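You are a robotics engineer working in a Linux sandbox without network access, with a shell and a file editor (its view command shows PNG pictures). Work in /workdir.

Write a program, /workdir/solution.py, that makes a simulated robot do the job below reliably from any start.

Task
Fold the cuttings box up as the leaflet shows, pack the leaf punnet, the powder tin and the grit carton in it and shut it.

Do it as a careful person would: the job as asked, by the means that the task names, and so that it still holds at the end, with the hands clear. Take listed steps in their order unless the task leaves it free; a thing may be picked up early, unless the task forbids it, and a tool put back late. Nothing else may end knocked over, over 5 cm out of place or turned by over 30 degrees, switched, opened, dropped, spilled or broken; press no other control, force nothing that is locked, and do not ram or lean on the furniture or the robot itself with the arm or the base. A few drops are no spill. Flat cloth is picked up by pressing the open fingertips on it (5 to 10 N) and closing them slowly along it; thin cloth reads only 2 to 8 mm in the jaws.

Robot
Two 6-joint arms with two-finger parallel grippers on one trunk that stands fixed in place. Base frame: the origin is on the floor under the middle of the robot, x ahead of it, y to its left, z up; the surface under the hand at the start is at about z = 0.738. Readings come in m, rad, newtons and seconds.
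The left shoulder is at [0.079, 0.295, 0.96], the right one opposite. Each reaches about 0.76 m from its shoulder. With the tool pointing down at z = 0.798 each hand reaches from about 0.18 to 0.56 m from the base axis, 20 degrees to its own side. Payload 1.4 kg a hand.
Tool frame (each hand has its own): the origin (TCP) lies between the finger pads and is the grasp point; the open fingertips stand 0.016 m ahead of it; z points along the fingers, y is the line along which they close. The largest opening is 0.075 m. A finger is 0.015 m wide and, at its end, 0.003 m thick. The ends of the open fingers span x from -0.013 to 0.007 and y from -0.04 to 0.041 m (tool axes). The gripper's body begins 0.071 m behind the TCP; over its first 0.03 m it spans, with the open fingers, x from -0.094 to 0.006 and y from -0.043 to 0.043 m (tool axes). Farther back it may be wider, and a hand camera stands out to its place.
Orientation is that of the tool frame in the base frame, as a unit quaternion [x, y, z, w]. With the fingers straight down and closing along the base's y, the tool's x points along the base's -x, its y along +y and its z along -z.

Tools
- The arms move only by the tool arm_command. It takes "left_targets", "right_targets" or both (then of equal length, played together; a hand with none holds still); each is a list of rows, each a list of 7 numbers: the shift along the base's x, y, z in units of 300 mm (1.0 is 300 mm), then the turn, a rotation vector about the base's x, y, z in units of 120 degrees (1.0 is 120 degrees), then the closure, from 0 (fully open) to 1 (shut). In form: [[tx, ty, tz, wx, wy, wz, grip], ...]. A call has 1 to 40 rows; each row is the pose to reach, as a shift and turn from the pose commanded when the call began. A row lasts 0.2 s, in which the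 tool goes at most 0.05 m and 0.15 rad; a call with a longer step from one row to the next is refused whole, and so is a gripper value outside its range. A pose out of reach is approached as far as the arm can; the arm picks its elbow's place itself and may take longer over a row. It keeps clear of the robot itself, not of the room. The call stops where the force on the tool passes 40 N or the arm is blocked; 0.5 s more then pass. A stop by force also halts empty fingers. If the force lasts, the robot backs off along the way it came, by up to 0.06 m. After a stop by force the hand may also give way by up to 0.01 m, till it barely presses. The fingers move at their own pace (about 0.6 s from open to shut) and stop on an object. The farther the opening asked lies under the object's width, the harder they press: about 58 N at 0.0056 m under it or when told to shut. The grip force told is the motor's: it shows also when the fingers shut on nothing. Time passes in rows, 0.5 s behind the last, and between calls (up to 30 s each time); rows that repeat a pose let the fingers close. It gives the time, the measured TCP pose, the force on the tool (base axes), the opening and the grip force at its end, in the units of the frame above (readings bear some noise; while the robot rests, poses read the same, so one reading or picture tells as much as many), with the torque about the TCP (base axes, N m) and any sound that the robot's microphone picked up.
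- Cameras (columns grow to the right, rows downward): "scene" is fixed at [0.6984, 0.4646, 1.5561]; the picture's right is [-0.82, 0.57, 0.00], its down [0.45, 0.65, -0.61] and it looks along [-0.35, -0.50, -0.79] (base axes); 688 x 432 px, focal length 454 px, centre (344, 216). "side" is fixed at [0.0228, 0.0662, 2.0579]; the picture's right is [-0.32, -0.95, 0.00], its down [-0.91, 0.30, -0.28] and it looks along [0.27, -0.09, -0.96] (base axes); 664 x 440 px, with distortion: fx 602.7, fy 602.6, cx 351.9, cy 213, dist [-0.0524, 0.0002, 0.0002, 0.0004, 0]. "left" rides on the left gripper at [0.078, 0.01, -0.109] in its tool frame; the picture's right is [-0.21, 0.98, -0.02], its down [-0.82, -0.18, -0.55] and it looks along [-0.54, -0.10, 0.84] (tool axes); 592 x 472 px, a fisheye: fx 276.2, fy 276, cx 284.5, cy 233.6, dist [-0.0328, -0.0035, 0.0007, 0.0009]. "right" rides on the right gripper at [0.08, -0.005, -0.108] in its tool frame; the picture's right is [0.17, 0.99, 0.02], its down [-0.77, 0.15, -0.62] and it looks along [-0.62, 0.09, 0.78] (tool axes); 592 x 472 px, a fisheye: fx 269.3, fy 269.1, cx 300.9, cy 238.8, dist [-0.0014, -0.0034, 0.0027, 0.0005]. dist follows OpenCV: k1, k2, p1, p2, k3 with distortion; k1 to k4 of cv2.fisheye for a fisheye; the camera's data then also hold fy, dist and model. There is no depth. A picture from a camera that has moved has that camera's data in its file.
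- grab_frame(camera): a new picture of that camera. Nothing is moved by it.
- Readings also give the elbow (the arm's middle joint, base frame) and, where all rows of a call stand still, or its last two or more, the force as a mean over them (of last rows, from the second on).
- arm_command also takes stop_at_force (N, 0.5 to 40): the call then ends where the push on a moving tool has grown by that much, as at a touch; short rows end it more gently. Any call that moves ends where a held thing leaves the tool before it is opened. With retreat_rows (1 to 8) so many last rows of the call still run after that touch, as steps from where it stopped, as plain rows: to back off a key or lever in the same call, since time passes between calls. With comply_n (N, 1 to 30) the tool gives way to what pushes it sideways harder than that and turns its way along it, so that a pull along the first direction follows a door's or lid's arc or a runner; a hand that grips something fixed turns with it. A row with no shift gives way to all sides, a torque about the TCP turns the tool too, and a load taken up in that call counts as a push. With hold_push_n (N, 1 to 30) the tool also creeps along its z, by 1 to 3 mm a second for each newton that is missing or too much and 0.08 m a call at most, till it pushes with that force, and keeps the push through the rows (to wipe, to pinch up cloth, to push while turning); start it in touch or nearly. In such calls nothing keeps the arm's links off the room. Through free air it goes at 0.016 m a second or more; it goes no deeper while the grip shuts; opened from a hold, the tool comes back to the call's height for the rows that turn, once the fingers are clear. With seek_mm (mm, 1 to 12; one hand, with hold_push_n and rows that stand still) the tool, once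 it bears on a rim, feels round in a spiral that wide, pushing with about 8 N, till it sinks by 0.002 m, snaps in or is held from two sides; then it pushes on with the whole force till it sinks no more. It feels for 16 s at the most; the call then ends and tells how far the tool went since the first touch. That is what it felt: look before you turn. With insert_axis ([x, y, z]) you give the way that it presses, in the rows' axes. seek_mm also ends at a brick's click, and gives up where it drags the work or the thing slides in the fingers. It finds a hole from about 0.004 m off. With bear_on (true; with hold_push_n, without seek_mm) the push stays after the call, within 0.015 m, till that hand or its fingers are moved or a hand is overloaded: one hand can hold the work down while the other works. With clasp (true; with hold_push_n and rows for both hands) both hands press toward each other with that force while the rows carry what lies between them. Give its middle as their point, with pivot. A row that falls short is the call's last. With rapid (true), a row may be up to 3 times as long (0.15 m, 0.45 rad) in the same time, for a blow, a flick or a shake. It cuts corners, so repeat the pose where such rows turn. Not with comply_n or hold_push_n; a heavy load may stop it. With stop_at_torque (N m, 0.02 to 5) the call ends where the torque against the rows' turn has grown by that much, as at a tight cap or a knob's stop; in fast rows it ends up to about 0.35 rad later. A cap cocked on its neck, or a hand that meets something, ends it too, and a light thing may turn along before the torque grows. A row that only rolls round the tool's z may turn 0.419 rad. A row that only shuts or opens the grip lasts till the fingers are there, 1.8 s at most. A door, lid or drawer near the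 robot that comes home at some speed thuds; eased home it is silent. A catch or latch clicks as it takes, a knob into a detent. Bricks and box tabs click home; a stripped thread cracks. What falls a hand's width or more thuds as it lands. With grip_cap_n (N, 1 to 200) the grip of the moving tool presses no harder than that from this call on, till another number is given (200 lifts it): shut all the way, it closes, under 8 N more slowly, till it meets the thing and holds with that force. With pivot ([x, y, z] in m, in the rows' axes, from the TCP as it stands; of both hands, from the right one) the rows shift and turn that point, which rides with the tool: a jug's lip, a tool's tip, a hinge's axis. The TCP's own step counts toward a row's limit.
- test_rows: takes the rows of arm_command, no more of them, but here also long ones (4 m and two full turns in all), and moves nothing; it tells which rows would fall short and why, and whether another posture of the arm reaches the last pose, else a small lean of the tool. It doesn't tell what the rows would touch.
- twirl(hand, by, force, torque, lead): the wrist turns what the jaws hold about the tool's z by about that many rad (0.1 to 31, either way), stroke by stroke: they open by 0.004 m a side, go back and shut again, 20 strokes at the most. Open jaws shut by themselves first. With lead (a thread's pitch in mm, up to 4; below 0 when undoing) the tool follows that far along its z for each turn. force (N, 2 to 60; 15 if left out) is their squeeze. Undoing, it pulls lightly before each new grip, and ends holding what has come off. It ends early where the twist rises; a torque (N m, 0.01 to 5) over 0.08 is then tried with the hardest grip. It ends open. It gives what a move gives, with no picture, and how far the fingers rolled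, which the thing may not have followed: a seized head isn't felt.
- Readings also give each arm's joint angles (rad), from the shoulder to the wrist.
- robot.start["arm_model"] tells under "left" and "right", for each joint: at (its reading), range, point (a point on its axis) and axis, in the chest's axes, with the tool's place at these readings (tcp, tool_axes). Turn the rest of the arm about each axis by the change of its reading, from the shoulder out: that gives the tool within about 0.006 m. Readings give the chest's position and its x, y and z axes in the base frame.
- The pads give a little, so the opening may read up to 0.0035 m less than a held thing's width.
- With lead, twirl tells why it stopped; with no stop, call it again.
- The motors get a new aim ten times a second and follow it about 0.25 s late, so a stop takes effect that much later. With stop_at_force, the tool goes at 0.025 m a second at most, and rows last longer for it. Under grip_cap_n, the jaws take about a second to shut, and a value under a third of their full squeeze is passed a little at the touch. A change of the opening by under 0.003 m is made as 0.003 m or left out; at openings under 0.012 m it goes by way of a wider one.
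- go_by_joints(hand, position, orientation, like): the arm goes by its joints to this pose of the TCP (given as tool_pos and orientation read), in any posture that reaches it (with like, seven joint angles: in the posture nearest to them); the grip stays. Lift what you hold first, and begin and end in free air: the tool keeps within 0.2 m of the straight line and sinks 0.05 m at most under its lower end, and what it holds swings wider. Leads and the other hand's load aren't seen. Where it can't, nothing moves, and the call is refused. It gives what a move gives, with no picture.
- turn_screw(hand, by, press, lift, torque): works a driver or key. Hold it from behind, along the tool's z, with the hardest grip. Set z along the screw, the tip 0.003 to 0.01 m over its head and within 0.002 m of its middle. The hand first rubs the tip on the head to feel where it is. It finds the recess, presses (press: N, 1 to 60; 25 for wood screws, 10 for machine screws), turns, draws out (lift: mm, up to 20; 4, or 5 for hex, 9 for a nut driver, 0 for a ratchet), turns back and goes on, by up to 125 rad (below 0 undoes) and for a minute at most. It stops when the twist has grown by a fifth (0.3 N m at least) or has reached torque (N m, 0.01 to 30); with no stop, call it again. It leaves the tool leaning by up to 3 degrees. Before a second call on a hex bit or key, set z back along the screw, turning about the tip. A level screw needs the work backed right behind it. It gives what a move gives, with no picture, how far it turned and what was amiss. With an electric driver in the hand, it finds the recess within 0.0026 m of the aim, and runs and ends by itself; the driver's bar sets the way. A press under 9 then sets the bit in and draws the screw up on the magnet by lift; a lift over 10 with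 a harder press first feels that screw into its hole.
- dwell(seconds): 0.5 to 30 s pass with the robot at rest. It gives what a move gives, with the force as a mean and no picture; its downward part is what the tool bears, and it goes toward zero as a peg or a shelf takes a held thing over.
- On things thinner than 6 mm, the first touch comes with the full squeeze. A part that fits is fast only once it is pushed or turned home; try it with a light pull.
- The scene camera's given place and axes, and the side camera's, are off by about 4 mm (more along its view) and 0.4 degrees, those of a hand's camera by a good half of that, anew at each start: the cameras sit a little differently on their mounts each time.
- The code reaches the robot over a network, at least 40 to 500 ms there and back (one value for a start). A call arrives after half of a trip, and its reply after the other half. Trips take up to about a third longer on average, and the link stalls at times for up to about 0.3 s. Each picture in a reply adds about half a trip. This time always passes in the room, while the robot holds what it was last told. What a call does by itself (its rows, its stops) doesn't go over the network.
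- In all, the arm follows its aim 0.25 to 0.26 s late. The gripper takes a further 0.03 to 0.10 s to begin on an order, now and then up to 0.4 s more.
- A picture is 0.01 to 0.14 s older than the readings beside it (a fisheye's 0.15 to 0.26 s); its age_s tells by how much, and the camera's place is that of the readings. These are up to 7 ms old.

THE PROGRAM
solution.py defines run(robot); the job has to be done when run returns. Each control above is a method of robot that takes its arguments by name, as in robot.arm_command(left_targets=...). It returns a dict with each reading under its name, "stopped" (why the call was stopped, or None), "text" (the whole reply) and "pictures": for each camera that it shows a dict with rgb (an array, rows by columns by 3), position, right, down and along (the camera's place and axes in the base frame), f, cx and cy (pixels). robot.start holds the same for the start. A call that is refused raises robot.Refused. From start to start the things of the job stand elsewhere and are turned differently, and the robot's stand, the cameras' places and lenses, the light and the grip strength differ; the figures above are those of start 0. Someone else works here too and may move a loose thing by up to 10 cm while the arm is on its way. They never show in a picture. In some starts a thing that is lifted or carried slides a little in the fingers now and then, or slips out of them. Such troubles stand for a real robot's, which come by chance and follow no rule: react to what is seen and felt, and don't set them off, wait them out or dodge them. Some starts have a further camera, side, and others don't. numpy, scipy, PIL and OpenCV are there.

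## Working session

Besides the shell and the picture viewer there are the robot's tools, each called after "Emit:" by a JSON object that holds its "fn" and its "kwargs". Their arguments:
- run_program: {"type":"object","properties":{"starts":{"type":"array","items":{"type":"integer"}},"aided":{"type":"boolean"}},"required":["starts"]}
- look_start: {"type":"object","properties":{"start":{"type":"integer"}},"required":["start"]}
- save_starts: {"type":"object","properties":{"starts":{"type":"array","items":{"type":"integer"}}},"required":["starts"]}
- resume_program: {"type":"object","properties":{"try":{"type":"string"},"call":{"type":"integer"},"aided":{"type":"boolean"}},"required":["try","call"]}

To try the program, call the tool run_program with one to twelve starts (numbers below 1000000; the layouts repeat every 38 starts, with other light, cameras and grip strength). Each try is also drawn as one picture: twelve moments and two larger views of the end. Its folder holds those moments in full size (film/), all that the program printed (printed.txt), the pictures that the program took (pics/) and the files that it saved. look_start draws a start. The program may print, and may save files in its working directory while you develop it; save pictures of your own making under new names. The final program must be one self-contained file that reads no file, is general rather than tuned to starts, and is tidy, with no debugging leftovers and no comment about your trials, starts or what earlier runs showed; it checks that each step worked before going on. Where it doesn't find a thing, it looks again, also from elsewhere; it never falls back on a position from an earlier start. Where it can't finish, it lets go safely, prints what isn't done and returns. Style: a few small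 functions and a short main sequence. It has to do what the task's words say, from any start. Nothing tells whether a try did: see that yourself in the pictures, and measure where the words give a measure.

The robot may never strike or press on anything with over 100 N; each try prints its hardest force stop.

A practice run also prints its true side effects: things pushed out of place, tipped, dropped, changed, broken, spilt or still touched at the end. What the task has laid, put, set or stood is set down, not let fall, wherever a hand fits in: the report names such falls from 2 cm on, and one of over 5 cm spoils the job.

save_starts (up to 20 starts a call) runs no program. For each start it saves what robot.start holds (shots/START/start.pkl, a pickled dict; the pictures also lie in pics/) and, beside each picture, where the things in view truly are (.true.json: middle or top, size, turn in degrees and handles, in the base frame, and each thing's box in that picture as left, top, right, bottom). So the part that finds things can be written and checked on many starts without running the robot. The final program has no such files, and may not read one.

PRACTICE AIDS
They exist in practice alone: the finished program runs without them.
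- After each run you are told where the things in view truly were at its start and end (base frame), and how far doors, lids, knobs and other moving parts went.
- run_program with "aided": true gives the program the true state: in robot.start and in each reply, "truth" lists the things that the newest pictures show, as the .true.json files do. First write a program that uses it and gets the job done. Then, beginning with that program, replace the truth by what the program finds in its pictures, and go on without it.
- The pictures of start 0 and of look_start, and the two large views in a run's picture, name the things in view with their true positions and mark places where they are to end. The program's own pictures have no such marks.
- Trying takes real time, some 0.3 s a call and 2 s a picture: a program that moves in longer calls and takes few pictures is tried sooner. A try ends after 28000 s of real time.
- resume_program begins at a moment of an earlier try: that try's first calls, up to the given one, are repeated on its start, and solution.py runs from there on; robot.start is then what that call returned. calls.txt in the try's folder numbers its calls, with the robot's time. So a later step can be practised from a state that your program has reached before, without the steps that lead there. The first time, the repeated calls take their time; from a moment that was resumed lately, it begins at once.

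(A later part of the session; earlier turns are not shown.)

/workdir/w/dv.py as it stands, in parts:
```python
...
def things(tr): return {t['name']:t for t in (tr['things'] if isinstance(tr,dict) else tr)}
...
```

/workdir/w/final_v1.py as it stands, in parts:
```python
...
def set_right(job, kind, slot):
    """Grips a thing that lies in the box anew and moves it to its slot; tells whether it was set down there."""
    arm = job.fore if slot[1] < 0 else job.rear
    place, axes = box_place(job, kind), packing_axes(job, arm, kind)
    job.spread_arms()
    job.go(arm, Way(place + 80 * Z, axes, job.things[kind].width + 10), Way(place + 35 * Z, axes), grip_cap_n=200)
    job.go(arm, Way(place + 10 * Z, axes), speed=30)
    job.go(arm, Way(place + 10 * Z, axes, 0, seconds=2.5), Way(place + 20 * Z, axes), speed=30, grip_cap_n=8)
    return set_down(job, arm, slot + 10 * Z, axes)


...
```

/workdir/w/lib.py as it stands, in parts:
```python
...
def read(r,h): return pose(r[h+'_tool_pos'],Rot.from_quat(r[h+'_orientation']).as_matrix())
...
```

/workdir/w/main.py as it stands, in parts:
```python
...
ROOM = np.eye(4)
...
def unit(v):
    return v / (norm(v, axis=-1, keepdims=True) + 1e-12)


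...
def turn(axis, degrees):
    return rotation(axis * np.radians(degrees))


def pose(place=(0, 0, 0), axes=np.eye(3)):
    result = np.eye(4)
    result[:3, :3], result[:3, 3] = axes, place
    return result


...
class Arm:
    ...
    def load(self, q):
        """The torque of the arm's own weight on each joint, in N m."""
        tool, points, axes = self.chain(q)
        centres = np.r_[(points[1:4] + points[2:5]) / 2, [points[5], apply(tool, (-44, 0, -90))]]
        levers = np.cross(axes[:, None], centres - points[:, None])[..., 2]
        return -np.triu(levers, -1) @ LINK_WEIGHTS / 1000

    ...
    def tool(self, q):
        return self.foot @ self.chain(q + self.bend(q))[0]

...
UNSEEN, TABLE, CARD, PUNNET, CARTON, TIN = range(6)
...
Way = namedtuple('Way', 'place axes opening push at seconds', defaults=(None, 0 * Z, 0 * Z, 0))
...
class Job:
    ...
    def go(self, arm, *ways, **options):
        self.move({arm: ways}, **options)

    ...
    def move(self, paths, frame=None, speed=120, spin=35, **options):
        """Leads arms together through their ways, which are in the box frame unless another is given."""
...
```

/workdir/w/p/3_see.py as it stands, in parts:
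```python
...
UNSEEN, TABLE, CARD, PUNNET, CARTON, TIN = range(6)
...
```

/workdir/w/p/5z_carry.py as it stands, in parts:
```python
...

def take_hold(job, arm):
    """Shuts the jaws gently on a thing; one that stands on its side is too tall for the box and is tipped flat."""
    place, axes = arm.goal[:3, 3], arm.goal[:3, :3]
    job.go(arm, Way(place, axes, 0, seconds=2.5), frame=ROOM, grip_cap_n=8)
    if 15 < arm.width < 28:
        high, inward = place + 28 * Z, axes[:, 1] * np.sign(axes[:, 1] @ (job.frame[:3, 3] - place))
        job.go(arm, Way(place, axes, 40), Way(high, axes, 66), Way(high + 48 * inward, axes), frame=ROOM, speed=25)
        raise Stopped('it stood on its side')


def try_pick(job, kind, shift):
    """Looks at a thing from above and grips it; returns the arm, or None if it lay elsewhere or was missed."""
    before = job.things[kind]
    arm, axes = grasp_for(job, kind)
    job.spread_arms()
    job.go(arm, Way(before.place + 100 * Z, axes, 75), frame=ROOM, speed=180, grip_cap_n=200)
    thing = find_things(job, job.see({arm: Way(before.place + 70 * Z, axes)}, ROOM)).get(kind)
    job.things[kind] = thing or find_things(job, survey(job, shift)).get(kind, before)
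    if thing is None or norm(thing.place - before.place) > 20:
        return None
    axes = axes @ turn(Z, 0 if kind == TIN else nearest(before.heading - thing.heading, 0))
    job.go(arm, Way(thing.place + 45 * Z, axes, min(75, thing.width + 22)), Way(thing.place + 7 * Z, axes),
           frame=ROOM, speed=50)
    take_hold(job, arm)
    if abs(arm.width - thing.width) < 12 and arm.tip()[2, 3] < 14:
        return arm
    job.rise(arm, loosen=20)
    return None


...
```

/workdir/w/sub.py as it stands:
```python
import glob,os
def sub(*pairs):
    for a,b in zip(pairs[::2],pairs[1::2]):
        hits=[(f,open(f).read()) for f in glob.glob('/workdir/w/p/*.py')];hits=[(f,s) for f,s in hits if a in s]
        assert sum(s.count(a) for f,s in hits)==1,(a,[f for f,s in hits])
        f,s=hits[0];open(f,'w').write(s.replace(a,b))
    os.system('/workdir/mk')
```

View /workdir/runs/090_start513/film.png

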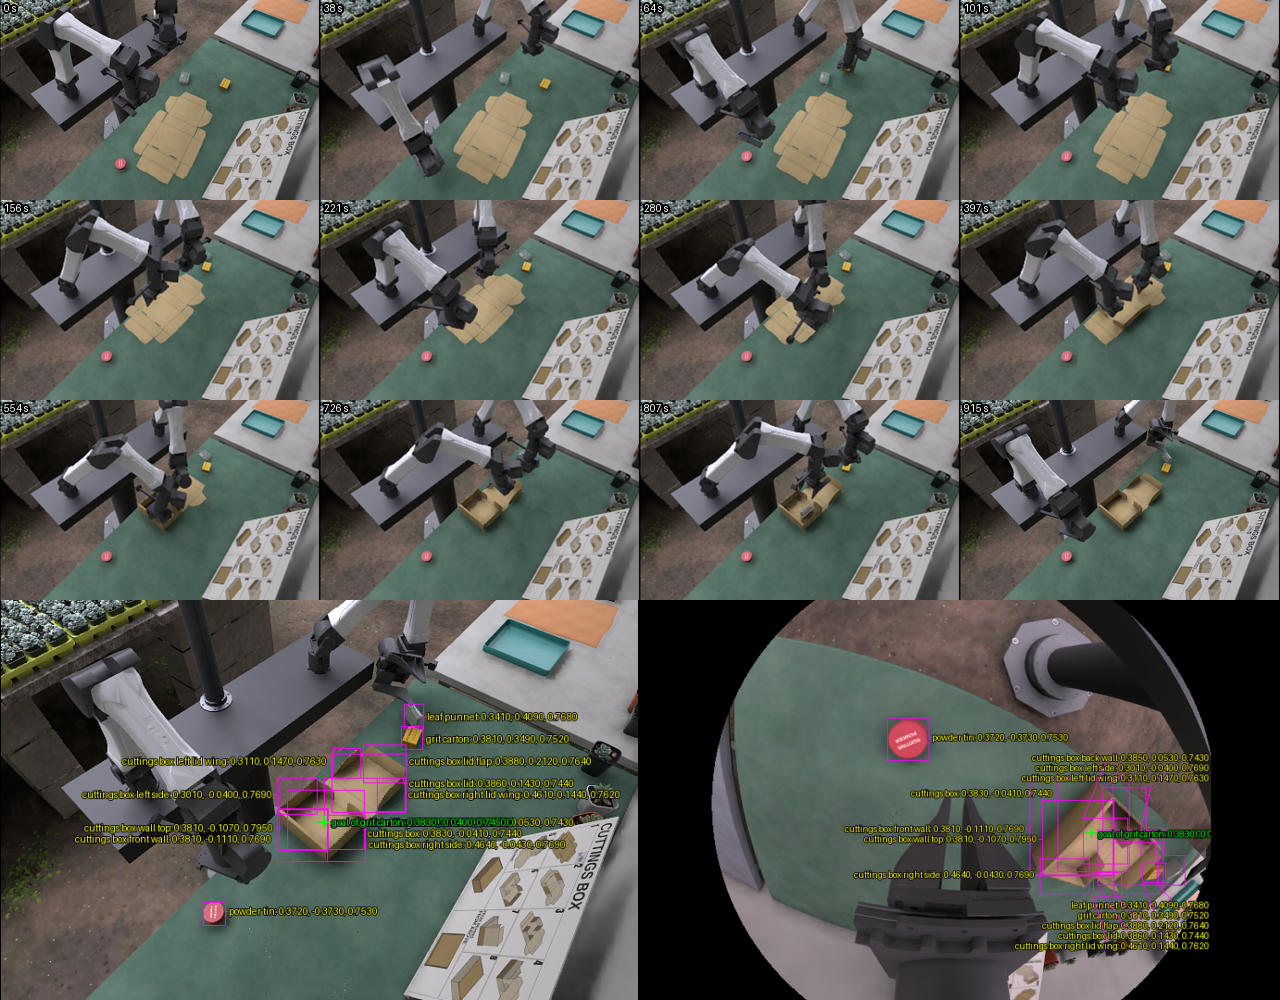

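```bash
cd /workdir/w; python - <<'E'
import pickle,glob,numpy as np
s=pickle.load(open('/workdir/shots/0/start.pkl','rb'));print(np.degrees(s['arm_model']['left']['range']).round())
from sub import sub
sub('''def nearest(angle, to, period=180):
''','''def roll_of(tool):
    return np.degrees(np.arctan2(-tool[0, 1], tool[1, 1]))


def nearest(angle, to, period=180):
''',
'''                first = arm.goal @ pose(at)
                change = gap(first, frame @ pose(way.place, way.axes) @ mirror)
''','''                first, last = arm.goal @ pose(at), frame @ pose(way.place, way.axes) @ mirror
                change = gap(first, last)
                if abs(roll_of(last) - roll_of(first)) > 180:  # The wrist has to go the long way round.
                    change[3:] -= 2 * np.pi * unit(change[3:])
''',
'''    if thing is None or norm(thing.place - before.place) > 20:
        return None
    axes = axes @ turn(Z, 0 if kind == TIN else nearest(before.heading - thing.heading, 0))
''','''    twist = 0 if kind == TIN else nearest(before.heading - job.things[kind].heading, 0)
    if thing is None or norm(thing.place - before.place) > 20 or abs(twist) > 22:
        return None
    axes = axes @ turn(Z, twist)
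''')
E
ls ../runs/088_start513/st | sort -n | awk '$1>278 && $1<312' | tr '\n' ' '; ls ../runs/088_start513/st | sort -n | sed -n '215,260p' | tr '\n' ' '; cat p/3_see.py
```

```text
[[-148.  173.]
 [ -88.  118.]
 [   0.    0.]
 [   2.  175.]
 [ -88.   88.]
 [   2.  178.]
 [-118.  118.]]
28.pkl 29.pkl 31.pkl 278.pkl 279.pkl 280.pkl 281.pkl 283.pkl 284.pkl 285.pkl 286.pkl 287.pkl 288.pkl 289.pkl 290.pkl 291.pkl 292.pkl 293.pkl 294.pkl 296.pkl 297.pkl 298.pkl 299.pkl 300.pkl 301.pkl 302.pkl 303.pkl 304.pkl 305.pkl 306.pkl 307.pkl 309.pkl 310.pkl 311.pkl 268.pkl 269.pkl 271.pkl 272.pkl 273.pkl 274.pkl 275.pkl 276.pkl 277.pkl 278.pkl 279.pkl 280.pkl 281.pkl 283.pkl 284.pkl 285.pkl 286.pkl 287.pkl 288.pkl 289.pkl 290.pkl 291.pkl 292.pkl 293.pkl 294.pkl 296.pkl 297.pkl 298.pkl 299.pkl 300.pkl 301.pkl 302.pkl 303.pkl 304.pkl 305.pkl 306.pkl 307.pkl 309.pkl 310.pkl 311.pkl 312.pkl 314.pkl 315.pkl 316.pkl 317.pkl 318.pkl # ---------------------------------------------------------------- seeing

UNSEEN, TABLE, CARD, PUNNET, CARTON, TIN = range(6)
Sight = namedtuple('Sight', 'view camera weight')


def sample(image, pixels, method=cv2.INTER_NEAREST):
    return cv2.remap(image, pixels.astype(np.float32), None, method)


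def block(xs, ys, zs):
    return np.stack(np.meshgrid(xs, ys, zs), -1).reshape(-1, 3)


def gripper_parts(width):
    """Corners of the gripper's convex parts in the tool frame."""
    half = width / 2
    finger = np.r_[block((-8, 7), (half, half + 4), [17]), block((-45, 7), (half, half + 22), [-38]),
                   block((-80, 7), (half, half + 27), [-65])]
    return [finger, finger * (1, -1, 1), block((-94, 8), np.linspace(-1, 1, 5) * max(50, half + 30), (-64, -95)),
            block((-80, 0), (-40, 40), (-80, -140))]


def sort_pixels(rgb, clipped):
    """The kind of each pixel of a white-balanced picture. What is of no other kind may be the punnet."""
    red, yellow = np.moveaxis(-np.diff(np.log(rgb)), -1, 0)
    dark = rgb.max(-1) < 24
    greens = red[~dark & (red < -.09) & (red > -.4)]
    usual = np.median(greens) if len(greens) else -.2
    green = (red < .62 * usual) & (red > usual - .13)
    even = rgb[..., 1] * cv2.blur(1. * green, (61, 61)) < 1.15 * cv2.blur(green * rgb[..., 1], (61, 61))
    rules = {UNSEEN: dark, TABLE: green & even,
             TIN: (red > yellow) & ((red > .58) | (red > .4) & (rgb[..., 0] - rgb[..., 1] > 55)),
             CARTON: (yellow > .55) & (rgb[..., 0] > 90) | (yellow > .38) & (rgb[..., 1] - rgb[..., 2] > 58),
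             CARD: (red > .02) & (red + yellow > .17) | clipped & (yellow > .09)}
    return np.uint8(np.select(list(rules.values()), list(rules), PUNNET))


def table_top(kinds):
    """The convex region that the table spans."""
    table = cv2.morphologyEx(np.uint8(kinds == TABLE), cv2.MORPH_OPEN, np.ones((15, 15)))
    return cv2.fillConvexPoly(table, cv2.convexHull(cv2.findNonZero(table)), 1) if table.any() else table


class View:
    """A picture of a hand's camera, with its pixels sorted by their colour against the gripper's grey."""

    def __init__(self, picture, arm):
        self.lens, self.arm, self.q = picture, arm, arm.q
        axes = Rotation.from_matrix(np.c_[picture['right'], picture['down'], picture['along']]).as_matrix()
        self.mount = inv(arm.read) @ pose(1000 * np.array(picture['position']), axes)
        self.camera = self.expected()
        rgb = cv2.GaussianBlur(picture['rgb'].astype(np.float32), (0, 0), .8)
        grey = sample(rgb, self.project(block([0], range(-22, 23, 2), range(-90, -70, 2)), self.mount)[None])[0] + 8
        clipped = rgb[..., 0] > 240
        rgb = (rgb + 8) / np.median(grey / grey[:, 1:2], axis=0)
        self.redness = rgb[..., 0] - rgb[..., 1]
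        self.kinds = sort_pixels(rgb, clipped)
        for part in gripper_parts(arm.width):
            cv2.fillConvexPoly(self.kinds, cv2.convexHull(self.project(part, self.mount).astype(np.int32)), UNSEEN)
        self.evidence = table_top(self.kinds) * (np.float32(self.kinds == CARD) - (self.kinds == TABLE))

    def expected(self):
        """The camera's pose by the arm's model."""
        return self.arm.tool(self.q) @ self.mount @ moved(ROOM, self.arm.errors[3])

    def project(self, points, camera=None):
        lens = self.lens
        local = apply(inv(self.camera if camera is None else camera), points)
        off = norm(local[..., :2], axis=-1) + 1e-9
        angle = np.minimum(np.arctan2(off, local[..., 2]), 1.4)
        scale = angle * np.polyval([*lens['dist'][::-1], 1], angle ** 2) / off
        return local[..., :2] * scale[..., None] * (lens['f'], lens['fy']) + (lens['cx'], lens['cy'])

    def silhouette(self, points):
        mask = np.zeros_like(self.kinds)
        for outline in np.split(np.int32(16 * self.project(points)), RIM_ENDS):
            cv2.fillPoly(mask, [outline], 1, shift=4)
        return mask

    def trace(self, box, reach):
        """Seeks the box's outline within reach pixels; returns how far given edges lie from what was found."""
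        points, outward, normal = box_edges(box)
        pixels = self.project(points)
        across = unit(self.project(points + np.cross(normal, outward)) - pixels)[:, ::-1] * (1, -1)
        across *= np.sign(np.sum((self.project(points + outward) - pixels) * across, 1, keepdims=True))
        face = HALF_CARD * np.sign(np.sum((self.project(points + normal) - pixels) * across, 1, keepdims=True))
        hidden = sample(self.silhouette(points), pixels[:, None] + np.c_[[2, 6]] * across[:, None]).any(1)
        lines = self.project(points + face * normal)[:, None]
        lines = lines + np.arange(-reach - 5, reach + 5.1, .25)[:, None] * across[:, None]
        kinds, level = sample(self.kinds, lines), sample(self.redness, lines, cv2.INTER_CUBIC)
        step = (level[:, 16:-24] - level[:, 24:-16]) * (kinds[:, 8:-32] == CARD) * (kinds[:, 40:] == TABLE)
        keep = np.flatnonzero(~hidden & (step.max(1) > .2 * np.ptp(level, axis=1)))
        found = lines[keep, step[keep].argmax(1) + 20]

        def misfit(edges, camera=None):
            return np.sum((self.project((edges[0] + face * edges[2])[keep], camera) - found) * across[keep], 1)
        return misfit


def match(box, views):
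    """How well the box covers the card and spares the table in these views."""
    points = box_edges(box)[0]
    return sum(view.evidence[view.silhouette(points) > 0].sum() for view in views)


def search(box, views, names, steps):
    """Changes the named values of the box by ever smaller steps for as long as it matches better."""
    best = match(box, views)
    for step in steps:
        before = None
        while best != before:
            before = best
            for name, change in ((n, s * step / (3 if n == 'yaw' else 1)) for n in names for s in (1, -1)):
                trial = {**box, name: box[name] + change}
                if (score := match(trial, views)) > best:
                    best, box = score, trial
    return box


def find_blank(views):
    guesses = [search(flat_box(420, 0, yaw), views, PLACE, (60, 24)) for yaw in range(0, 360, 45)]
    guesses = sorted(guesses, key=lambda box: match(box, views))[-4:]
    best = max((search(box, views, PLACE, (12, 6)) for box in guesses), key=lambda box: match(box, views))
    reverse = flat_box(*apply(box_frame(best), (0, 112, 0))[:2], best['yaw'] + 180)
    return max(best, search(reverse, views, PLACE, (24, 12, 6)), key=lambda box: match(box, views))


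def fit_box(box, views, spread):
    """Fits the values named in spread to the box's outline; spread tells how far each may be off."""
    names, sizes = list(spread), np.array(list(spread.values()))
    first, x = np.array([box[name] for name in names], float), np.zeros(len(names))

    def state(x):
        return {**box, **dict(zip(names, first + sizes * x))}

    def misfit(x):
        edges = box_edges(state(x))
        return np.concatenate([x] + [trace(edges) / 2 for trace in traces])

    for reach in (12, 8, 5, 3):
        traces = [view.trace(state(x), reach) for view in views]
        x = least_squares(misfit, x, loss='soft_l1', f_scale=reach / 8, ftol=1e-3).x
    return state(x), np.sum(abs(misfit(x)[len(x):]) < 1)


def make_out(guess, views, creases):
    """The box's place and the angles of these creases; None if too little of its outline is seen."""
    box = search(guess, views, PLACE, (24, 12, 4))
    for name in creases * 2:
        angles = box[name], *range(-42 if 'ear' in name else -6, guess[name] + 14, 6)
        box = max(({**box, name: angle} for angle in angles),
                  key=lambda trial: match(trial, views) - 2 * abs(trial[name] - guess[name]))
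    spread = {name: 5 if name in creases else 2 if box[name] else .3 for name in [*PANELS][1:]}
    box, fitted = fit_box(search(box, views, PLACE, (4, 2)), views, {**spread, 'x': 5, 'y': 5, 'yaw': 2})
    return {name: box[name] for name in (*PLACE, *creases)} if fitted > 120 else None


def sight(view, blank):
    """Where a view's camera stood against the flat blank, and how surely; None if it shows too little of it."""
    blank = search(blank, [view], PLACE, (12, 6, 3))
    edges = box_edges(blank)
    for reach in (20, 12, 8, 4, 3):
        trace = view.trace(blank, reach)
        fit = least_squares(lambda x: np.r_[x / np.repeat([10, .04], 3), trace(edges, view.camera @ moved(ROOM, x))],
                            np.zeros(6), x_scale=np.repeat([1, .004], 3), loss='cauchy', f_scale=reach / 4, ftol=1e-4)
        view.camera = view.camera @ moved(ROOM, fit.x)
    if np.sum(abs(fit.fun) < 1) < max(80, .75 * len(fit.fun)):
        return None
    spread = 2 * inv(fit.jac.T @ fit.jac) + np.diag(np.repeat([.4, .002], 3) ** 2)
    return Sight(view, inv(flat_pose(*map(blank.get, PLACE))) @ view.camera, inv(np.linalg.cholesky(spread)))


def calibrate(arms, series):
    """Sets the arms' errors from series of (the blank, sights of it there); returns the blank at its last place."""
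    def misfit(x):
        for arm, errors in zip(arms, x[:48].reshape(2, 4, 6)):
            arm.assume(USUAL_ERRORS + errors * ERROR_SIZES)
        return np.concatenate([x[:48]] + [s.weight @ gap(ROOM, inv(flat_pose(*place) @ s.camera) @ s.view.expected())
                                          for place, (_, sights) in zip(x[48:].reshape(-1, 3), series) for s in sights])

    x = np.r_[np.zeros(48), [blank[name] for blank, _ in series for name in PLACE]]
    for scale in (30, 1.5):
        x = least_squares(misfit, x, loss='soft_l1', f_scale=scale, ftol=1e-3).x
    misfit(x)
    return flat_box(*x[-3:])
```

```bash
cd /workdir/w; python -c "
from sub import sub
sub('15 < arm.width < 28','15 < arm.width < 34')"; sed -i 's/60,440/50,520/g' dev.py; cd ..; ./sol "5,5,'088_start513/st/307'"
```

```text
(no output)
```

Emit:
{"fn": "resume_program", "kwargs": {"try": "088_start513", "call": 307, "aided": true}}

```text
start 513: the program ran to its end; ended at 1184 s after 180 calls; force stops 0; side effects: none; picture: runs/091_start513/film.png
truly, at the start (base frame, m): cuttings box middle [0.524, -0.127, 0.743], turned 13.0 degrees; leaf punnet middle [0.335, 0.209, 0.753], turned 118.0 degrees; cuttings box inside top [0.523, -0.125, 0.745], turned 13.0 degrees; powder tin middle [0.44, -0.354, 0.753], turned -37.0 degrees; grit carton middle [0.527, 0.324, 0.752], turned 102.0 degrees; cuttings box left side middle [0.42, -0.152, 0.743], turned to -0.0 degrees (shut 90.0, open 0.0); cuttings box left front ear middle [0.442, -0.244, 0.743], turned to -0.0 degrees (shut 90.0, open 0.0); cuttings box left back ear middle [0.398, -0.06, 0.743], turned to 0.0 degrees (shut 90.0, open 0.0); cuttings box left lid wing middle [0.387, 0.033, 0.743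], turned to 0.0 degrees (shut 90.0, open 0.0); cuttings box front wall middle [0.546, -0.219, 0.743], turned to -0.0 degrees (shut 90.0, open 0.0); cuttings box wall top middle [0.553, -0.247, 0.743], turned to -0.0 degrees (shut 90.0, open 0.0); cuttings box back wall middle [0.502, -0.035, 0.743], turned to -0.0 degrees (shut 90.0, open 0.0); cuttings box inner wall middle [0.559, -0.275, 0.743], turned to -0.0 degrees (shut 90.0, open 0.0); cuttings box lid flap middle [0.461, 0.135, 0.743], turned to 0.0 degrees (shut 90.0, open 0.0); cuttings box lid middle [0.481, 0.052, 0.743], turned to 0.0 degrees (shut 90.0, open 0.0); cuttings box right side middle [0.628, -0.102, 0.743], turned to -0.0 degrees (shut 90.0, open 0.0)
truly, at the end (base frame, m): cuttings box middle [0.388, -0.042, 0.743], turned -1.0 degrees; leaf punnet middle [0.408, -0.055, 0.771], turned 84.0 degrees; cuttings box inside top [0.388, -0.04, 0.745], turned -1.0 degrees; powder tin middle [0.351, -0.062, 0.756], turned 60.0 degrees; grit carton middle [0.358, -0.014, 0.755], turned 179.0 degrees; cuttings box lid flap middle [0.391, 0.212, 0.764], turned to 74.9 degrees (shut 90.0, open 0.0); cuttings box wall top middle [0.388, -0.108, 0.795], turned to 90.0 degrees (shut 90.0, open 0.0); cuttings box front wall middle [0.388, -0.111, 0.769], turned to 89.4 degrees (shut 90.0, open 0.0); cuttings box right lid wing middle [0.465, 0.145, 0.762], turned to 96.1 degrees (shut 90.0, open 0.0); cuttings box left lid wing middle [0.315, 0.146, 0.763], turned to 94.4 degrees (shut 90.0, open 0.0); cuttings box lid middle [0.39, 0.142, 0.743], turned to -0.0 degrees (shut 90.0, open 0.0); cuttings box inner wall middle [0.388, -0.104, 0.769], turned to 89.2 degrees (shut 90.0, open 0.0); cuttings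 box right side middle [0.47, -0.043, 0.769], turned to 89.8 degrees (shut 90.0, open 0.0); cuttings box left side middle [0.307, -0.041, 0.769], turned to 89.9 degrees (shut 90.0, open 0.0); cuttings box back wall middle [0.389, 0.053, 0.743], turned to 0.0 degrees (shut 90.0, open 0.0); cuttings box right back ear middle [0.442, 0.026, 0.769], turned to 83.9 degrees (shut 90.0, open 0.0)
truly, parts that move: cuttings box left side turns from 90 (shut) to 0 (open) degrees: -0 at the start, -0 to 89.9 on the way, 89.9 at the end; cuttings box left front ear turns from 90 (shut) to 0 (open) degrees: -0 at the start, -0 to 89.6 on the way, 89.6 at the end; cuttings box left back ear turns from 90 (shut) to 0 (open) degrees: 0 at the start, 0 to 83.8 on the way, 83.8 at the end; cuttings box left lid wing turns from 90 (shut) to 0 (open) degrees: 0 at the start, 0 to 94.5 on the way, 94.4 at the end; cuttings box front wall turns from 90 (shut) to 0 (open) degrees: -0 at the start, -0 to 89.4 on the way, 89.4 at the end; cuttings box wall top turns from 90 (shut) to 0 (open) degrees: -0 at the start, -0 to 90 on the way, 90 at the end; cuttings box back wall turns from 90 (shut) to 0 (open) degrees: -0 at the start, -0 to -0 on the way, 0 at the end; cuttings box inner wall turns from 90 (shut) to 0 (open) degrees: -0 at the start, -0 to 89.2 on the way, 89.2 at the end
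The box is folded, packed and shut.
```

```bash
cd /workdir; ./lp 091_start513 307 340; ./sol "5,5,'088_start513/st/300',dev.outside"
```

```text
308 set_right:1163 K[0 310 130] off[1 2 1] w36.0 F[0 40 110] off[1 2 -1] w74.5 | x=384 y=-42 yaw=-1
309 set_right:1163 K[30 361 130] w36.0 F[19 -279 130] w74.5
310 set_right:1164 F[-34 17 50] w37.4
311 set_right:1165 F[-34 17 33] w37.4
312 set_right:1167 F[-35 18 10] w37.4
313 take_hold:694 F[-35 18 10] off[2 -1 -3] w21.0 |   punnet=[417 -47  28]
314 take_hold:697 F[13 18 38] w66.1 |   punnet=[398 -49  28]
THINGS 319 punnet [400. -47.] 71x25 err[2. 2.] 1deg;
320 set_right:1163 K[0 310 130] off[-2 0 0] w44.1 F[0 40 110] w73.8
321 set_right:1163 K[30 361 130] w44.1 F[19 -279 130] off[0 -3 -1] w73.8
322 set_right:1164 F[-16 -5 50] w37.1
323 set_right:1165 F[-16 -5 33] off[-1 1 5] w37.1
324 set_right:1167 F[-16 -6 10] off[-2 2 27] w37.1
THINGS 329 punnet [398. -48.] 72x25 err[1. 3.] -0deg;
330 set_right:1163 K[0 310 130] w52.2 F[0 40 110] w74.9
331 set_right:1163 K[30 361 130] w52.2 F[19 -279 130] off[1 -3 -1] w74.9
332 set_right:1164 F[-15 -6 50] w37.1
333 set_right:1165 F[-15 -6 33] off[-2 2 5] w37.1
334 set_right:1167 F[-14 -8 10] off[-3 3 27] w37.1
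THINGS 339 punnet [397. -50.] 72x26 err[0. 2.] 1deg;
340 set_right:1163 K[0 310 130] off[-2 -1 1] w60.2 F[0 40 110] w74.9
```

Emit:
{"fn": "resume_program", "kwargs": {"try": "088_start513", "call": 300, "aided": true}}

```text
start 513: the program ran to its end; ended at 1007 s after 136 calls; force stops 0; side effects: none; picture: runs/092_start513/film.png
truly, at the start (base frame, m): cuttings box middle [0.524, -0.127, 0.743], turned 13.0 degrees; leaf punnet middle [0.335, 0.209, 0.753], turned 118.0 degrees; cuttings box inside top [0.523, -0.125, 0.745], turned 13.0 degrees; powder tin middle [0.44, -0.354, 0.753], turned -37.0 degrees; grit carton middle [0.527, 0.324, 0.752], turned 102.0 degrees; cuttings box left side middle [0.42, -0.152, 0.743], turned to -0.0 degrees (shut 90.0, open 0.0); cuttings box left front ear middle [0.442, -0.244, 0.743], turned to -0.0 degrees (shut 90.0, open 0.0); cuttings box left back ear middle [0.398, -0.06, 0.743], turned to 0.0 degrees (shut 90.0, open 0.0); cuttings box left lid wing middle [0.387, 0.033, 0.743], turned to 0.0 degrees (shut 90.0, open 0.0); cuttings box front wall middle [0.546, -0.219, 0.743], turned to -0.0 degrees (shut 90.0, open 0.0); cuttings box wall top middle [0.553, -0.247, 0.743], turned to -0.0 degrees (shut 90.0, open 0.0); cuttings box back wall middle [0.502, -0.035, 0.743], turned to -0.0 degrees (shut 90.0, open 0.0); cuttings box inner wall middle [0.559, -0.275, 0.743], turned to -0.0 degrees (shut 90.0, open 0.0); cuttings box lid flap middle [0.461, 0.135, 0.743], turned to 0.0 degrees (shut 90.0, open 0.0); cuttings box lid middle [0.481, 0.052, 0.743], turned to 0.0 degrees (shut 90.0, open 0.0); cuttings box right side middle [0.628, -0.102, 0.743], turned to -0.0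 degrees (shut 90.0, open 0.0)
truly, at the end (base frame, m): cuttings box middle [0.383, -0.041, 0.744], turned -1.0 degrees; leaf punnet middle [0.343, 0.478, 0.768], turned 159.0 degrees; cuttings box inside top [0.383, -0.04, 0.745], turned -1.0 degrees; powder tin middle [0.372, -0.373, 0.753], turned -42.0 degrees; grit carton middle [0.378, 0.36, 0.752], turned 112.0 degrees; cuttings box lid flap middle [0.388, 0.212, 0.764], turned to 74.9 degrees (shut 90.0, open 0.0); cuttings box left lid wing middle [0.311, 0.147, 0.763], turned to 94.5 degrees (shut 90.0, open 0.0); cuttings box lid middle [0.386, 0.143, 0.744], turned to 0.0 degrees (shut 90.0, open 0.0); cuttings box wall top middle [0.381, -0.107, 0.795], turned to 90.0 degrees (shut 90.0, open 0.0); cuttings box right lid wing middle [0.461, 0.144, 0.762], turned to 96.1 degrees (shut 90.0, open 0.0); cuttings box front wall middle [0.381, -0.111, 0.769], turned to 89.4 degrees (shut 90.0, open 0.0); cuttings box inner wall middle [0.382, -0.104, 0.769], turned to 89.2 degrees (shut 90.0, open 0.0); cuttings box left side middle [0.301, -0.04, 0.769], turned to 89.9 degrees (shut 90.0, open 0.0); cuttings box back wall middle [0.385, 0.053, 0.743], turned to -0.0 degrees (shut 90.0, open 0.0); cuttings box left back ear middle [0.331, 0.028, 0.769], turned to 83.8 degrees (shut 90.0, open 0.0); cuttings box right side middle [0.464, -0.043, 0.769], turned to 90.0 degrees (shut 90.0, open 0.0)
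truly, parts that move: cuttings box left side turns from 90 (shut) to 0 (open) degrees: -0 at the start, -0 to 89.9 on the way, 89.9 at the end; cuttings box left front ear turns from 90 (shut) to 0 (open) degrees: -0 at the start, -0 to 89.6 on the way, 89.6 at the end; cuttings box left back ear turns from 90 (shut) to 0 (open) degrees: 0 at the start, 0 to 83.8 on the way, 83.8 at the end; cuttings box left lid wing turns from 90 (shut) to 0 (open) degrees: 0 at the start, 0 to 94.5 on the way, 94.5 at the end; cuttings box front wall turns from 90 (shut) to 0 (open) degrees: -0 at the start, -0 to 89.4 on the way, 89.4 at the end; cuttings box wall top turns from 90 (shut) to 0 (open) degrees: -0 at the start, -0 to 90 on the way, 90 at the end; cuttings box back wall turns from 90 (shut) to 0 (open) degrees: -0 at the start, -0 to -0 on the way, -0 at the end; cuttings box inner wall turns from 90 (shut) to 0 (open) degrees: -0 at the start, -0 to 89.2 on the way, 89.2 at the end
Stopped: the leaf punnet could not be picked up. Not done: packing.
```

```bash
cd /workdir; ./lp 092_start513 304 340 | grep -v "try_pick:70[4-6]"
```

```text
304 set_down:736 K[50 520 57] off[-1 2 1] w28.0
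STEP 304 packing
308 try_pick:707 K[50 520 70] w74.9
THINGS 309 punnet [344. 488.] 82x43 err[-3. 10.] -0deg; carton [376. 367.] 52x43 err[-5.  8.] -1deg;
313 try_pick:707 K[48 529 70] off[2 -1 -1] w74.9
THINGS 314
315 survey:769 K[48 529 120] off[-2 1 0] w74.9 F[19 -279 130] w74.5
316 survey:771 K[45 216 200] w0.0 F[39 -134 200] w25.5
319 survey:771 K[-45 217 200] off[-2 1 -1] w0.0 F[-51 -133 200] w0.0
322 survey:771 K[-42 427 200] w0.0 F[-55 -343 200] off[-3 -1 0] w0.0
325 survey:771 K[48 426 200] off[2 0 -1] w0.0 F[35 -344 200] off[2 1 -1] w0.0
THINGS 327 punnet [347. 482.] 75x36 err[0. 5.] -1deg; carton [378. 359.] 68x44 err[-3. -0.] 0deg; er tin [ 375. -371.] 44x44 err[4. 3.] 42deg;
331 try_pick:707 K[45 523 70] off[0 0 -2] w74.9
THINGS 332
333 survey:769 K[45 523 120] off[0 1 2] w74.9 F[19 -279 130] off[1 -2 -2] w0.0
334 survey:771 K[32 241 200] off[-3 -1 0] w0.0 F[26 -159 200] w0.0
337 survey:771 K[-57 242 200] off[-1 0 -2] w0.0 F[-64 -158 200] w0.0
340 survey:771 K[-54 452 200] w0.0 F[-68 -368 200] w0.0
```

```bash
cd /workdir/w; python - <<'E'
from sub import sub
import re
s=open('p/5z_carry.py').read();old=s[s.index('def take_hold'):s.index('def try_pick')]
sub(old,'',
'''           frame=ROOM, speed=50)
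    take_hold(job, arm)
''','''           frame=ROOM, speed=50)
    job.go(arm, Way(thing.place + 7 * Z, axes, 0, seconds=2.5), frame=ROOM, grip_cap_n=8)
''',
'''    take_hold(job, arm)
    job.go(arm, Way(place + 20 * Z, axes), speed=30)
''','''    job.go(arm, Way(place + 10 * Z, axes, 0, seconds=2.5), Way(place + 20 * Z, axes), speed=30, grip_cap_n=8)
''')
E
cat >> dev.py <<'E'
def misplace(job):
    """first set-down of each thing in the box is off along the jaws, as after a slide in the fingers"""
    f=main.put_in;rng=np.random.default_rng(int(abs(job.arms[0].q[0])*1e6))
    def put_in(job,kind,slot):
        d=np.array({PUNNET:(rng.uniform(-6,10),rng.choice([-20,18]),0),CARTON:(rng.choice([-5,11]),-np.sign(slot[1])*9,0),TIN:(rng.uniform(0,8),np.sign(slot[1])*8,0)}[kind])
        return f(job,kind,slot+d)
    main.put_in=put_in
E
cd ..
./sol "0,9,None,dev.misplace"
```

```text
(no output)
```

Emit:
{"fn": "run_program", "kwargs": {"starts": [520,521,522,523,524,525,526,527,528,529,530,531], "aided": true}}

```text
start 520: the program ran to its end; ended at 1617 s after 578 calls; force stops 0; side effects: none; picture: runs/093_start520/film.png
truly, at the start (base frame, m): cuttings box middle [0.518, -0.207, 0.739], turned 5.0 degrees; leaf punnet middle [0.462, -0.489, 0.747], turned -137.0 degrees; cuttings box inside top [0.518, -0.205, 0.74], turned 5.0 degrees; powder tin middle [0.611, 0.247, 0.748], turned -114.0 degrees; grit carton middle [0.502, 0.27, 0.747], turned -45.0 degrees; cuttings box left side middle [0.411, -0.215, 0.739], turned to -0.0 degrees (shut 90.0, open 0.0); cuttings box left back ear middle [0.404, -0.121, 0.739], turned to 0.0 degrees (shut 90.0, open 0.0); cuttings box left front ear middle [0.419, -0.31, 0.739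], turned to -0.0 degrees (shut 90.0, open 0.0); cuttings box left lid wing middle [0.407, -0.028, 0.739], turned to 0.0 degrees (shut 90.0, open 0.0); cuttings box back wall middle [0.51, -0.112, 0.739], turned to -0.0 degrees (shut 90.0, open 0.0); cuttings box front wall middle [0.525, -0.301, 0.739], turned to -0.0 degrees (shut 90.0, open 0.0); cuttings box lid middle [0.503, -0.023, 0.739], turned to 0.0 degrees (shut 90.0, open 0.0); cuttings box wall top middle [0.528, -0.33, 0.739], turned to -0.0 degrees (shut 90.0, open 0.0); cuttings box inner wall middle [0.53, -0.358, 0.739], turned to -0.0 degrees (shut 90.0, open 0.0); cuttings box lid flap middle [0.496, 0.062, 0.739], turned to 0.0 degrees (shut 90.0, open 0.0); cuttings box right side middle [0.625, -0.198, 0.739], turned to -0.0 degrees (shut 90.0, open 0.0)
truly, at the end (base frame, m): cuttings box middle [0.411, -0.512, 0.739], turned -1.0 degrees; leaf punnet middle [0.446, -0.501, 0.75], turned -95.0 degrees; cuttings box inside top [0.411, -0.51, 0.74], turned -1.0 degrees; powder tin middle [0.354, -0.488, 0.751], turned 151.0 degrees; grit carton middle [0.366, -0.532, 0.75], turned 5.0 degrees; cuttings box lid flap middle [0.413, -0.374, 0.88], turned to 75.4 degrees (shut 90.0, open 0.0); cuttings box wall top middle [0.41, -0.578, 0.79], turned to 85.3 degrees (shut 90.0, open 0.0); cuttings box lid middle [0.413, -0.374, 0.808], turned to 65.0 degrees (shut 90.0, open 0.0); cuttings box front wall middle [0.41, -0.581, 0.764], turned to 89.5 degrees (shut 90.0, open 0.0); cuttings box inner wall middle [0.41, -0.574, 0.765], turned to 93.9 degrees (shut 90.0, open 0.0); cuttings box right front ear middle [0.463, -0.579, 0.764], turned to 89.6 degrees (shut 90.0, open 0.0); cuttings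 box left front ear middle [0.358, -0.577, 0.765], turned to 89.6 degrees (shut 90.0, open 0.0); cuttings box right lid wing middle [0.494, -0.392, 0.816], turned to 77.1 degrees (shut 90.0, open 0.0); cuttings box left lid wing middle [0.337, -0.391, 0.816], turned to 95.0 degrees (shut 90.0, open 0.0); cuttings box right side middle [0.493, -0.513, 0.764], turned to 89.3 degrees (shut 90.0, open 0.0); cuttings box left side middle [0.329, -0.511, 0.764], turned to 89.1 degrees (shut 90.0, open 0.0)
truly, parts that move: cuttings box left side turns from 90 (shut) to 0 (open) degrees: -0 at the start, -0.1 to 158 on the way, 89.1 at the end; cuttings box left back ear turns from 90 (shut) to 0 (open) degrees: 0 at the start, -69.2 to 143.1 on the way, 84.1 at the end; cuttings box left front ear turns from 90 (shut) to 0 (open) degrees: -0 at the start, -69.3 to 143.2 on the way, 89.6 at the end; cuttings box left lid wing turns from 90 (shut) to 0 (open) degrees: 0 at the start, -0.4 to 172 on the way, 95 at the end; cuttings box back wall turns from 90 (shut) to 0 (open) degrees: -0 at the start, -1.9 to 40.8 on the way, 8.4 at the end; cuttings box front wall turns from 90 (shut) to 0 (open) degrees: -0 at the start, -0.1 to 90.5 on the way, 89.5 at the end; cuttings box lid turns from 90 (shut) to 0 (open) degrees: 0 at the start, 0 to 114.3 on the way, 65 at the end; cuttings box wall top turns from 90 (shut) to 0 (open) degrees: -0 at the start, -0 to 96.8 on the way, 85.3 at the end
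Stopped: the lid is not shut. Not done: back wall up and lid shut.

start 521: the program ran to its end; ended at 1023 s after 405 calls; force stops 0; side effects: none; picture: runs/093_start521/film.png
truly, at the start (base frame, m): cuttings box middle [0.321, -0.008, 0.733], turned -163.0 degrees; leaf punnet middle [0.338, -0.347, 0.742], turned 163.0 degrees; cuttings box inside top [0.321, -0.009, 0.734], turned -163.0 degrees; powder tin middle [0.397, 0.24, 0.741], turned 141.0 degrees; grit carton middle [0.302, 0.209, 0.74], turned -145.0 degrees; cuttings box right back ear middle [0.246, -0.129, 0.733], turned to 0.0 degrees (shut 90.0, open 0.0); cuttings box back wall middle [0.349, -0.098, 0.733], turned to -0.0 degrees (shut 90.0, open 0.0); cuttings box right lid wing middle [0.284, -0.215, 0.733], turned to 0.0 degrees (shut 90.0, open 0.0); cuttings box lid middle [0.375, -0.184, 0.733], turned to -0.0 degrees (shut 90.0, open 0.0); cuttings box inner wall middle [0.276, 0.138, 0.733], turned to -0.0 degrees (shut 90.0, open 0.0); cuttings box wall top middle [0.284, 0.111, 0.733], turned to -0.0 degrees (shut 90.0, open 0.0); cuttings box front wall middle [0.293, 0.083, 0.733], turned to -0.0 degrees (shut 90.0, open 0.0); cuttings box right side middle [0.218, -0.039, 0.733], turned to -0.0 degrees (shut 90.0, open 0.0); cuttings box left front ear middle [0.395, 0.115, 0.733], turned to -0.0 degrees (shut 90.0, open 0.0); cuttings box lid flap middle [0.4, -0.265, 0.733], turned to 0.0 degrees (shut 90.0, open 0.0); cuttings box left lid wing middle [0.468, -0.158, 0.733], turned to 0.0 degrees (shut 90.0, open 0.0)
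truly, at the end (base frame, m): cuttings box middle [0.365, 0.046, 0.733], turned -179.0 degrees; leaf punnet middle [0.4, 0.04, 0.745], turned -89.0 degrees; cuttings box inside top [0.365, 0.044, 0.734], turned -179.0 degrees; powder tin middle [0.332, 0.072, 0.744], turned 61.0 degrees; grit carton middle [0.334, 0.018, 0.743], turned -178.0 degrees; cuttings box wall top middle [0.363, 0.112, 0.784], turned to 86.5 degrees (shut 90.0, open 0.0); cuttings box front wall middle [0.363, 0.115, 0.758], turned to 89.4 degrees (shut 90.0, open 0.0); cuttings box inner wall middle [0.363, 0.108, 0.759], turned to 92.6 degrees (shut 90.0, open 0.0); cuttings box left front ear middle [0.415, 0.113, 0.758], turned to 89.6 degrees (shut 90.0, open 0.0); cuttings box right front ear middle [0.311, 0.11, 0.758], turned to 89.6 degrees (shut 90.0, open 0.0); cuttings box lid flap middle [0.363, 0.104, 0.758], turned to 85.1 degrees (shut 90.0, open 0.0); cuttings box lid middle [0.365, 0.039, 0.781], turned to 94.6 degrees (shut 90.0, open 0.0); cuttings box left side middle [0.446, 0.048, 0.758], turned to 89.7 degrees (shut 90.0, open 0.0); cuttings box left lid wing middle [0.44, 0.043, 0.762], turned to 94.9 degrees (shut 90.0, open 0.0); cuttings box right side middle [0.283, 0.044, 0.758], turned to 89.7 degrees (shut 90.0, open 0.0); cuttings box right lid wing middle [0.288, 0.039, 0.762], turned to 90.1 degrees (shut 90.0, open 0.0)
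truly, parts that move: cuttings box right back ear turns from 90 (shut) to 0 (open) degrees: 0 at the start, -69.7 to 143 on the way, 89.5 at the end; cuttings box back wall turns from 90 (shut) to 0 (open) degrees: -0 at the start, -0.7 to 90.5 on the way, 87.7 at the end; cuttings box right lid wing turns from 90 (shut) to 0 (open) degrees: 0 at the start, 0 to 172 on the way, 90.1 at the end; cuttings box lid turns from 90 (shut) to 0 (open) degrees: -0 at the start, -1 to 94.8 on the way, 94.6 at the end; cuttings box inner wall turns from 90 (shut) to 0 (open) degrees: -0 at the start, -0 to 117.4 on the way, 92.6 at the end; cuttings box wall top turns from 90 (shut) to 0 (open) degrees: -0 at the start, -0 to 97.7 on the way, 86.5 at the end; cuttings box front wall turns from 90 (shut) to 0 (open) degrees: -0 at the start, -0.1 to 90.5 on the way, 89.4 at the end; cuttings box right side turns from 90 (shut) to 0 (open) degrees: -0 at the start, -0 to 158.1 on the way, 89.7 at the end
The box is folded, packed and shut.

start 522: the program ran to its end; ended at 1134 s after 432 calls; force stops 0; side effects: none; picture: runs/093_start522/film.png
truly, at the start (base frame, m): cuttings box middle [0.471, 0.107, 0.737], turned 167.0 degrees; leaf punnet middle [0.379, 0.304, 0.746], turned 21.0 degrees; cuttings box inside top [0.47, 0.105, 0.739], turned 167.0 degrees; powder tin middle [0.552, 0.447, 0.746], turned 114.0 degrees; grit carton middle [0.455, -0.226, 0.745], turned 27.0 degrees; cuttings box right lid wing middle [0.335, -0.054, 0.737], turned to 0.0 degrees (shut 90.0, open 0.0); cuttings box right front ear middle [0.387, 0.223, 0.737], turned to -0.0 degrees (shut 90.0, open 0.0); cuttings box right back ear middle [0.345,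 0.039, 0.737], turned to 0.0 degrees (shut 90.0, open 0.0); cuttings box right side middle [0.366, 0.131, 0.737], turned to -0.0 degrees (shut 90.0, open 0.0); cuttings box wall top middle [0.498, 0.227, 0.737], turned to -0.0 degrees (shut 90.0, open 0.0); cuttings box inner wall middle [0.505, 0.255, 0.737], turned to -0.0 degrees (shut 90.0, open 0.0); cuttings box front wall middle [0.492, 0.199, 0.737], turned to -0.0 degrees (shut 90.0, open 0.0); cuttings box lid middle [0.43, -0.073, 0.737], turned to -0.0 degrees (shut 90.0, open 0.0); cuttings box back wall middle [0.449, 0.014, 0.737], turned to -0.0 degrees (shut 90.0, open 0.0); cuttings box lid flap middle [0.411, -0.156, 0.737], turned to 0.0 degrees (shut 90.0, open 0.0); cuttings box left lid wing middle [0.523, -0.097, 0.737], turned to 0.0 degrees (shut 90.0, open 0.0)
truly, at the end (base frame, m): cuttings box middle [0.413, 0.122, 0.737], turned -178.0 degrees; leaf punnet middle [0.444, 0.129, 0.749], turned -82.0 degrees; cuttings box inside top [0.413, 0.12, 0.739], turned -178.0 degrees; powder tin middle [0.37, 0.153, 0.749], turned 11.0 degrees; grit carton middle [0.378, 0.108, 0.748], turned -1.0 degrees; cuttings box wall top middle [0.41, 0.188, 0.788], turned to 87.1 degrees (shut 90.0, open 0.0); cuttings box right front ear middle [0.358, 0.186, 0.763], turned to 89.6 degrees (shut 90.0, open 0.0); cuttings box front wall middle [0.41, 0.191, 0.763], turned to 89.4 degrees (shut 90.0, open 0.0); cuttings box inner wall middle [0.411, 0.184, 0.763], turned to 92.1 degrees (shut 90.0, open 0.0); cuttings box lid flap middle [0.411, 0.18, 0.762], turned to 85.0 degrees (shut 90.0, open 0.0); cuttings box left front ear middle [0.463, 0.19, 0.763], turned to 89.6 degrees (shut 90.0, open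 0.0); cuttings box lid middle [0.413, 0.115, 0.785], turned to 94.7 degrees (shut 90.0, open 0.0); cuttings box right side middle [0.331, 0.119, 0.763], turned to 89.7 degrees (shut 90.0, open 0.0); cuttings box right lid wing middle [0.337, 0.114, 0.766], turned to 93.0 degrees (shut 90.0, open 0.0); cuttings box left lid wing middle [0.489, 0.12, 0.766], turned to 92.8 degrees (shut 90.0, open 0.0); cuttings box left side middle [0.494, 0.125, 0.763], turned to 89.7 degrees (shut 90.0, open 0.0)
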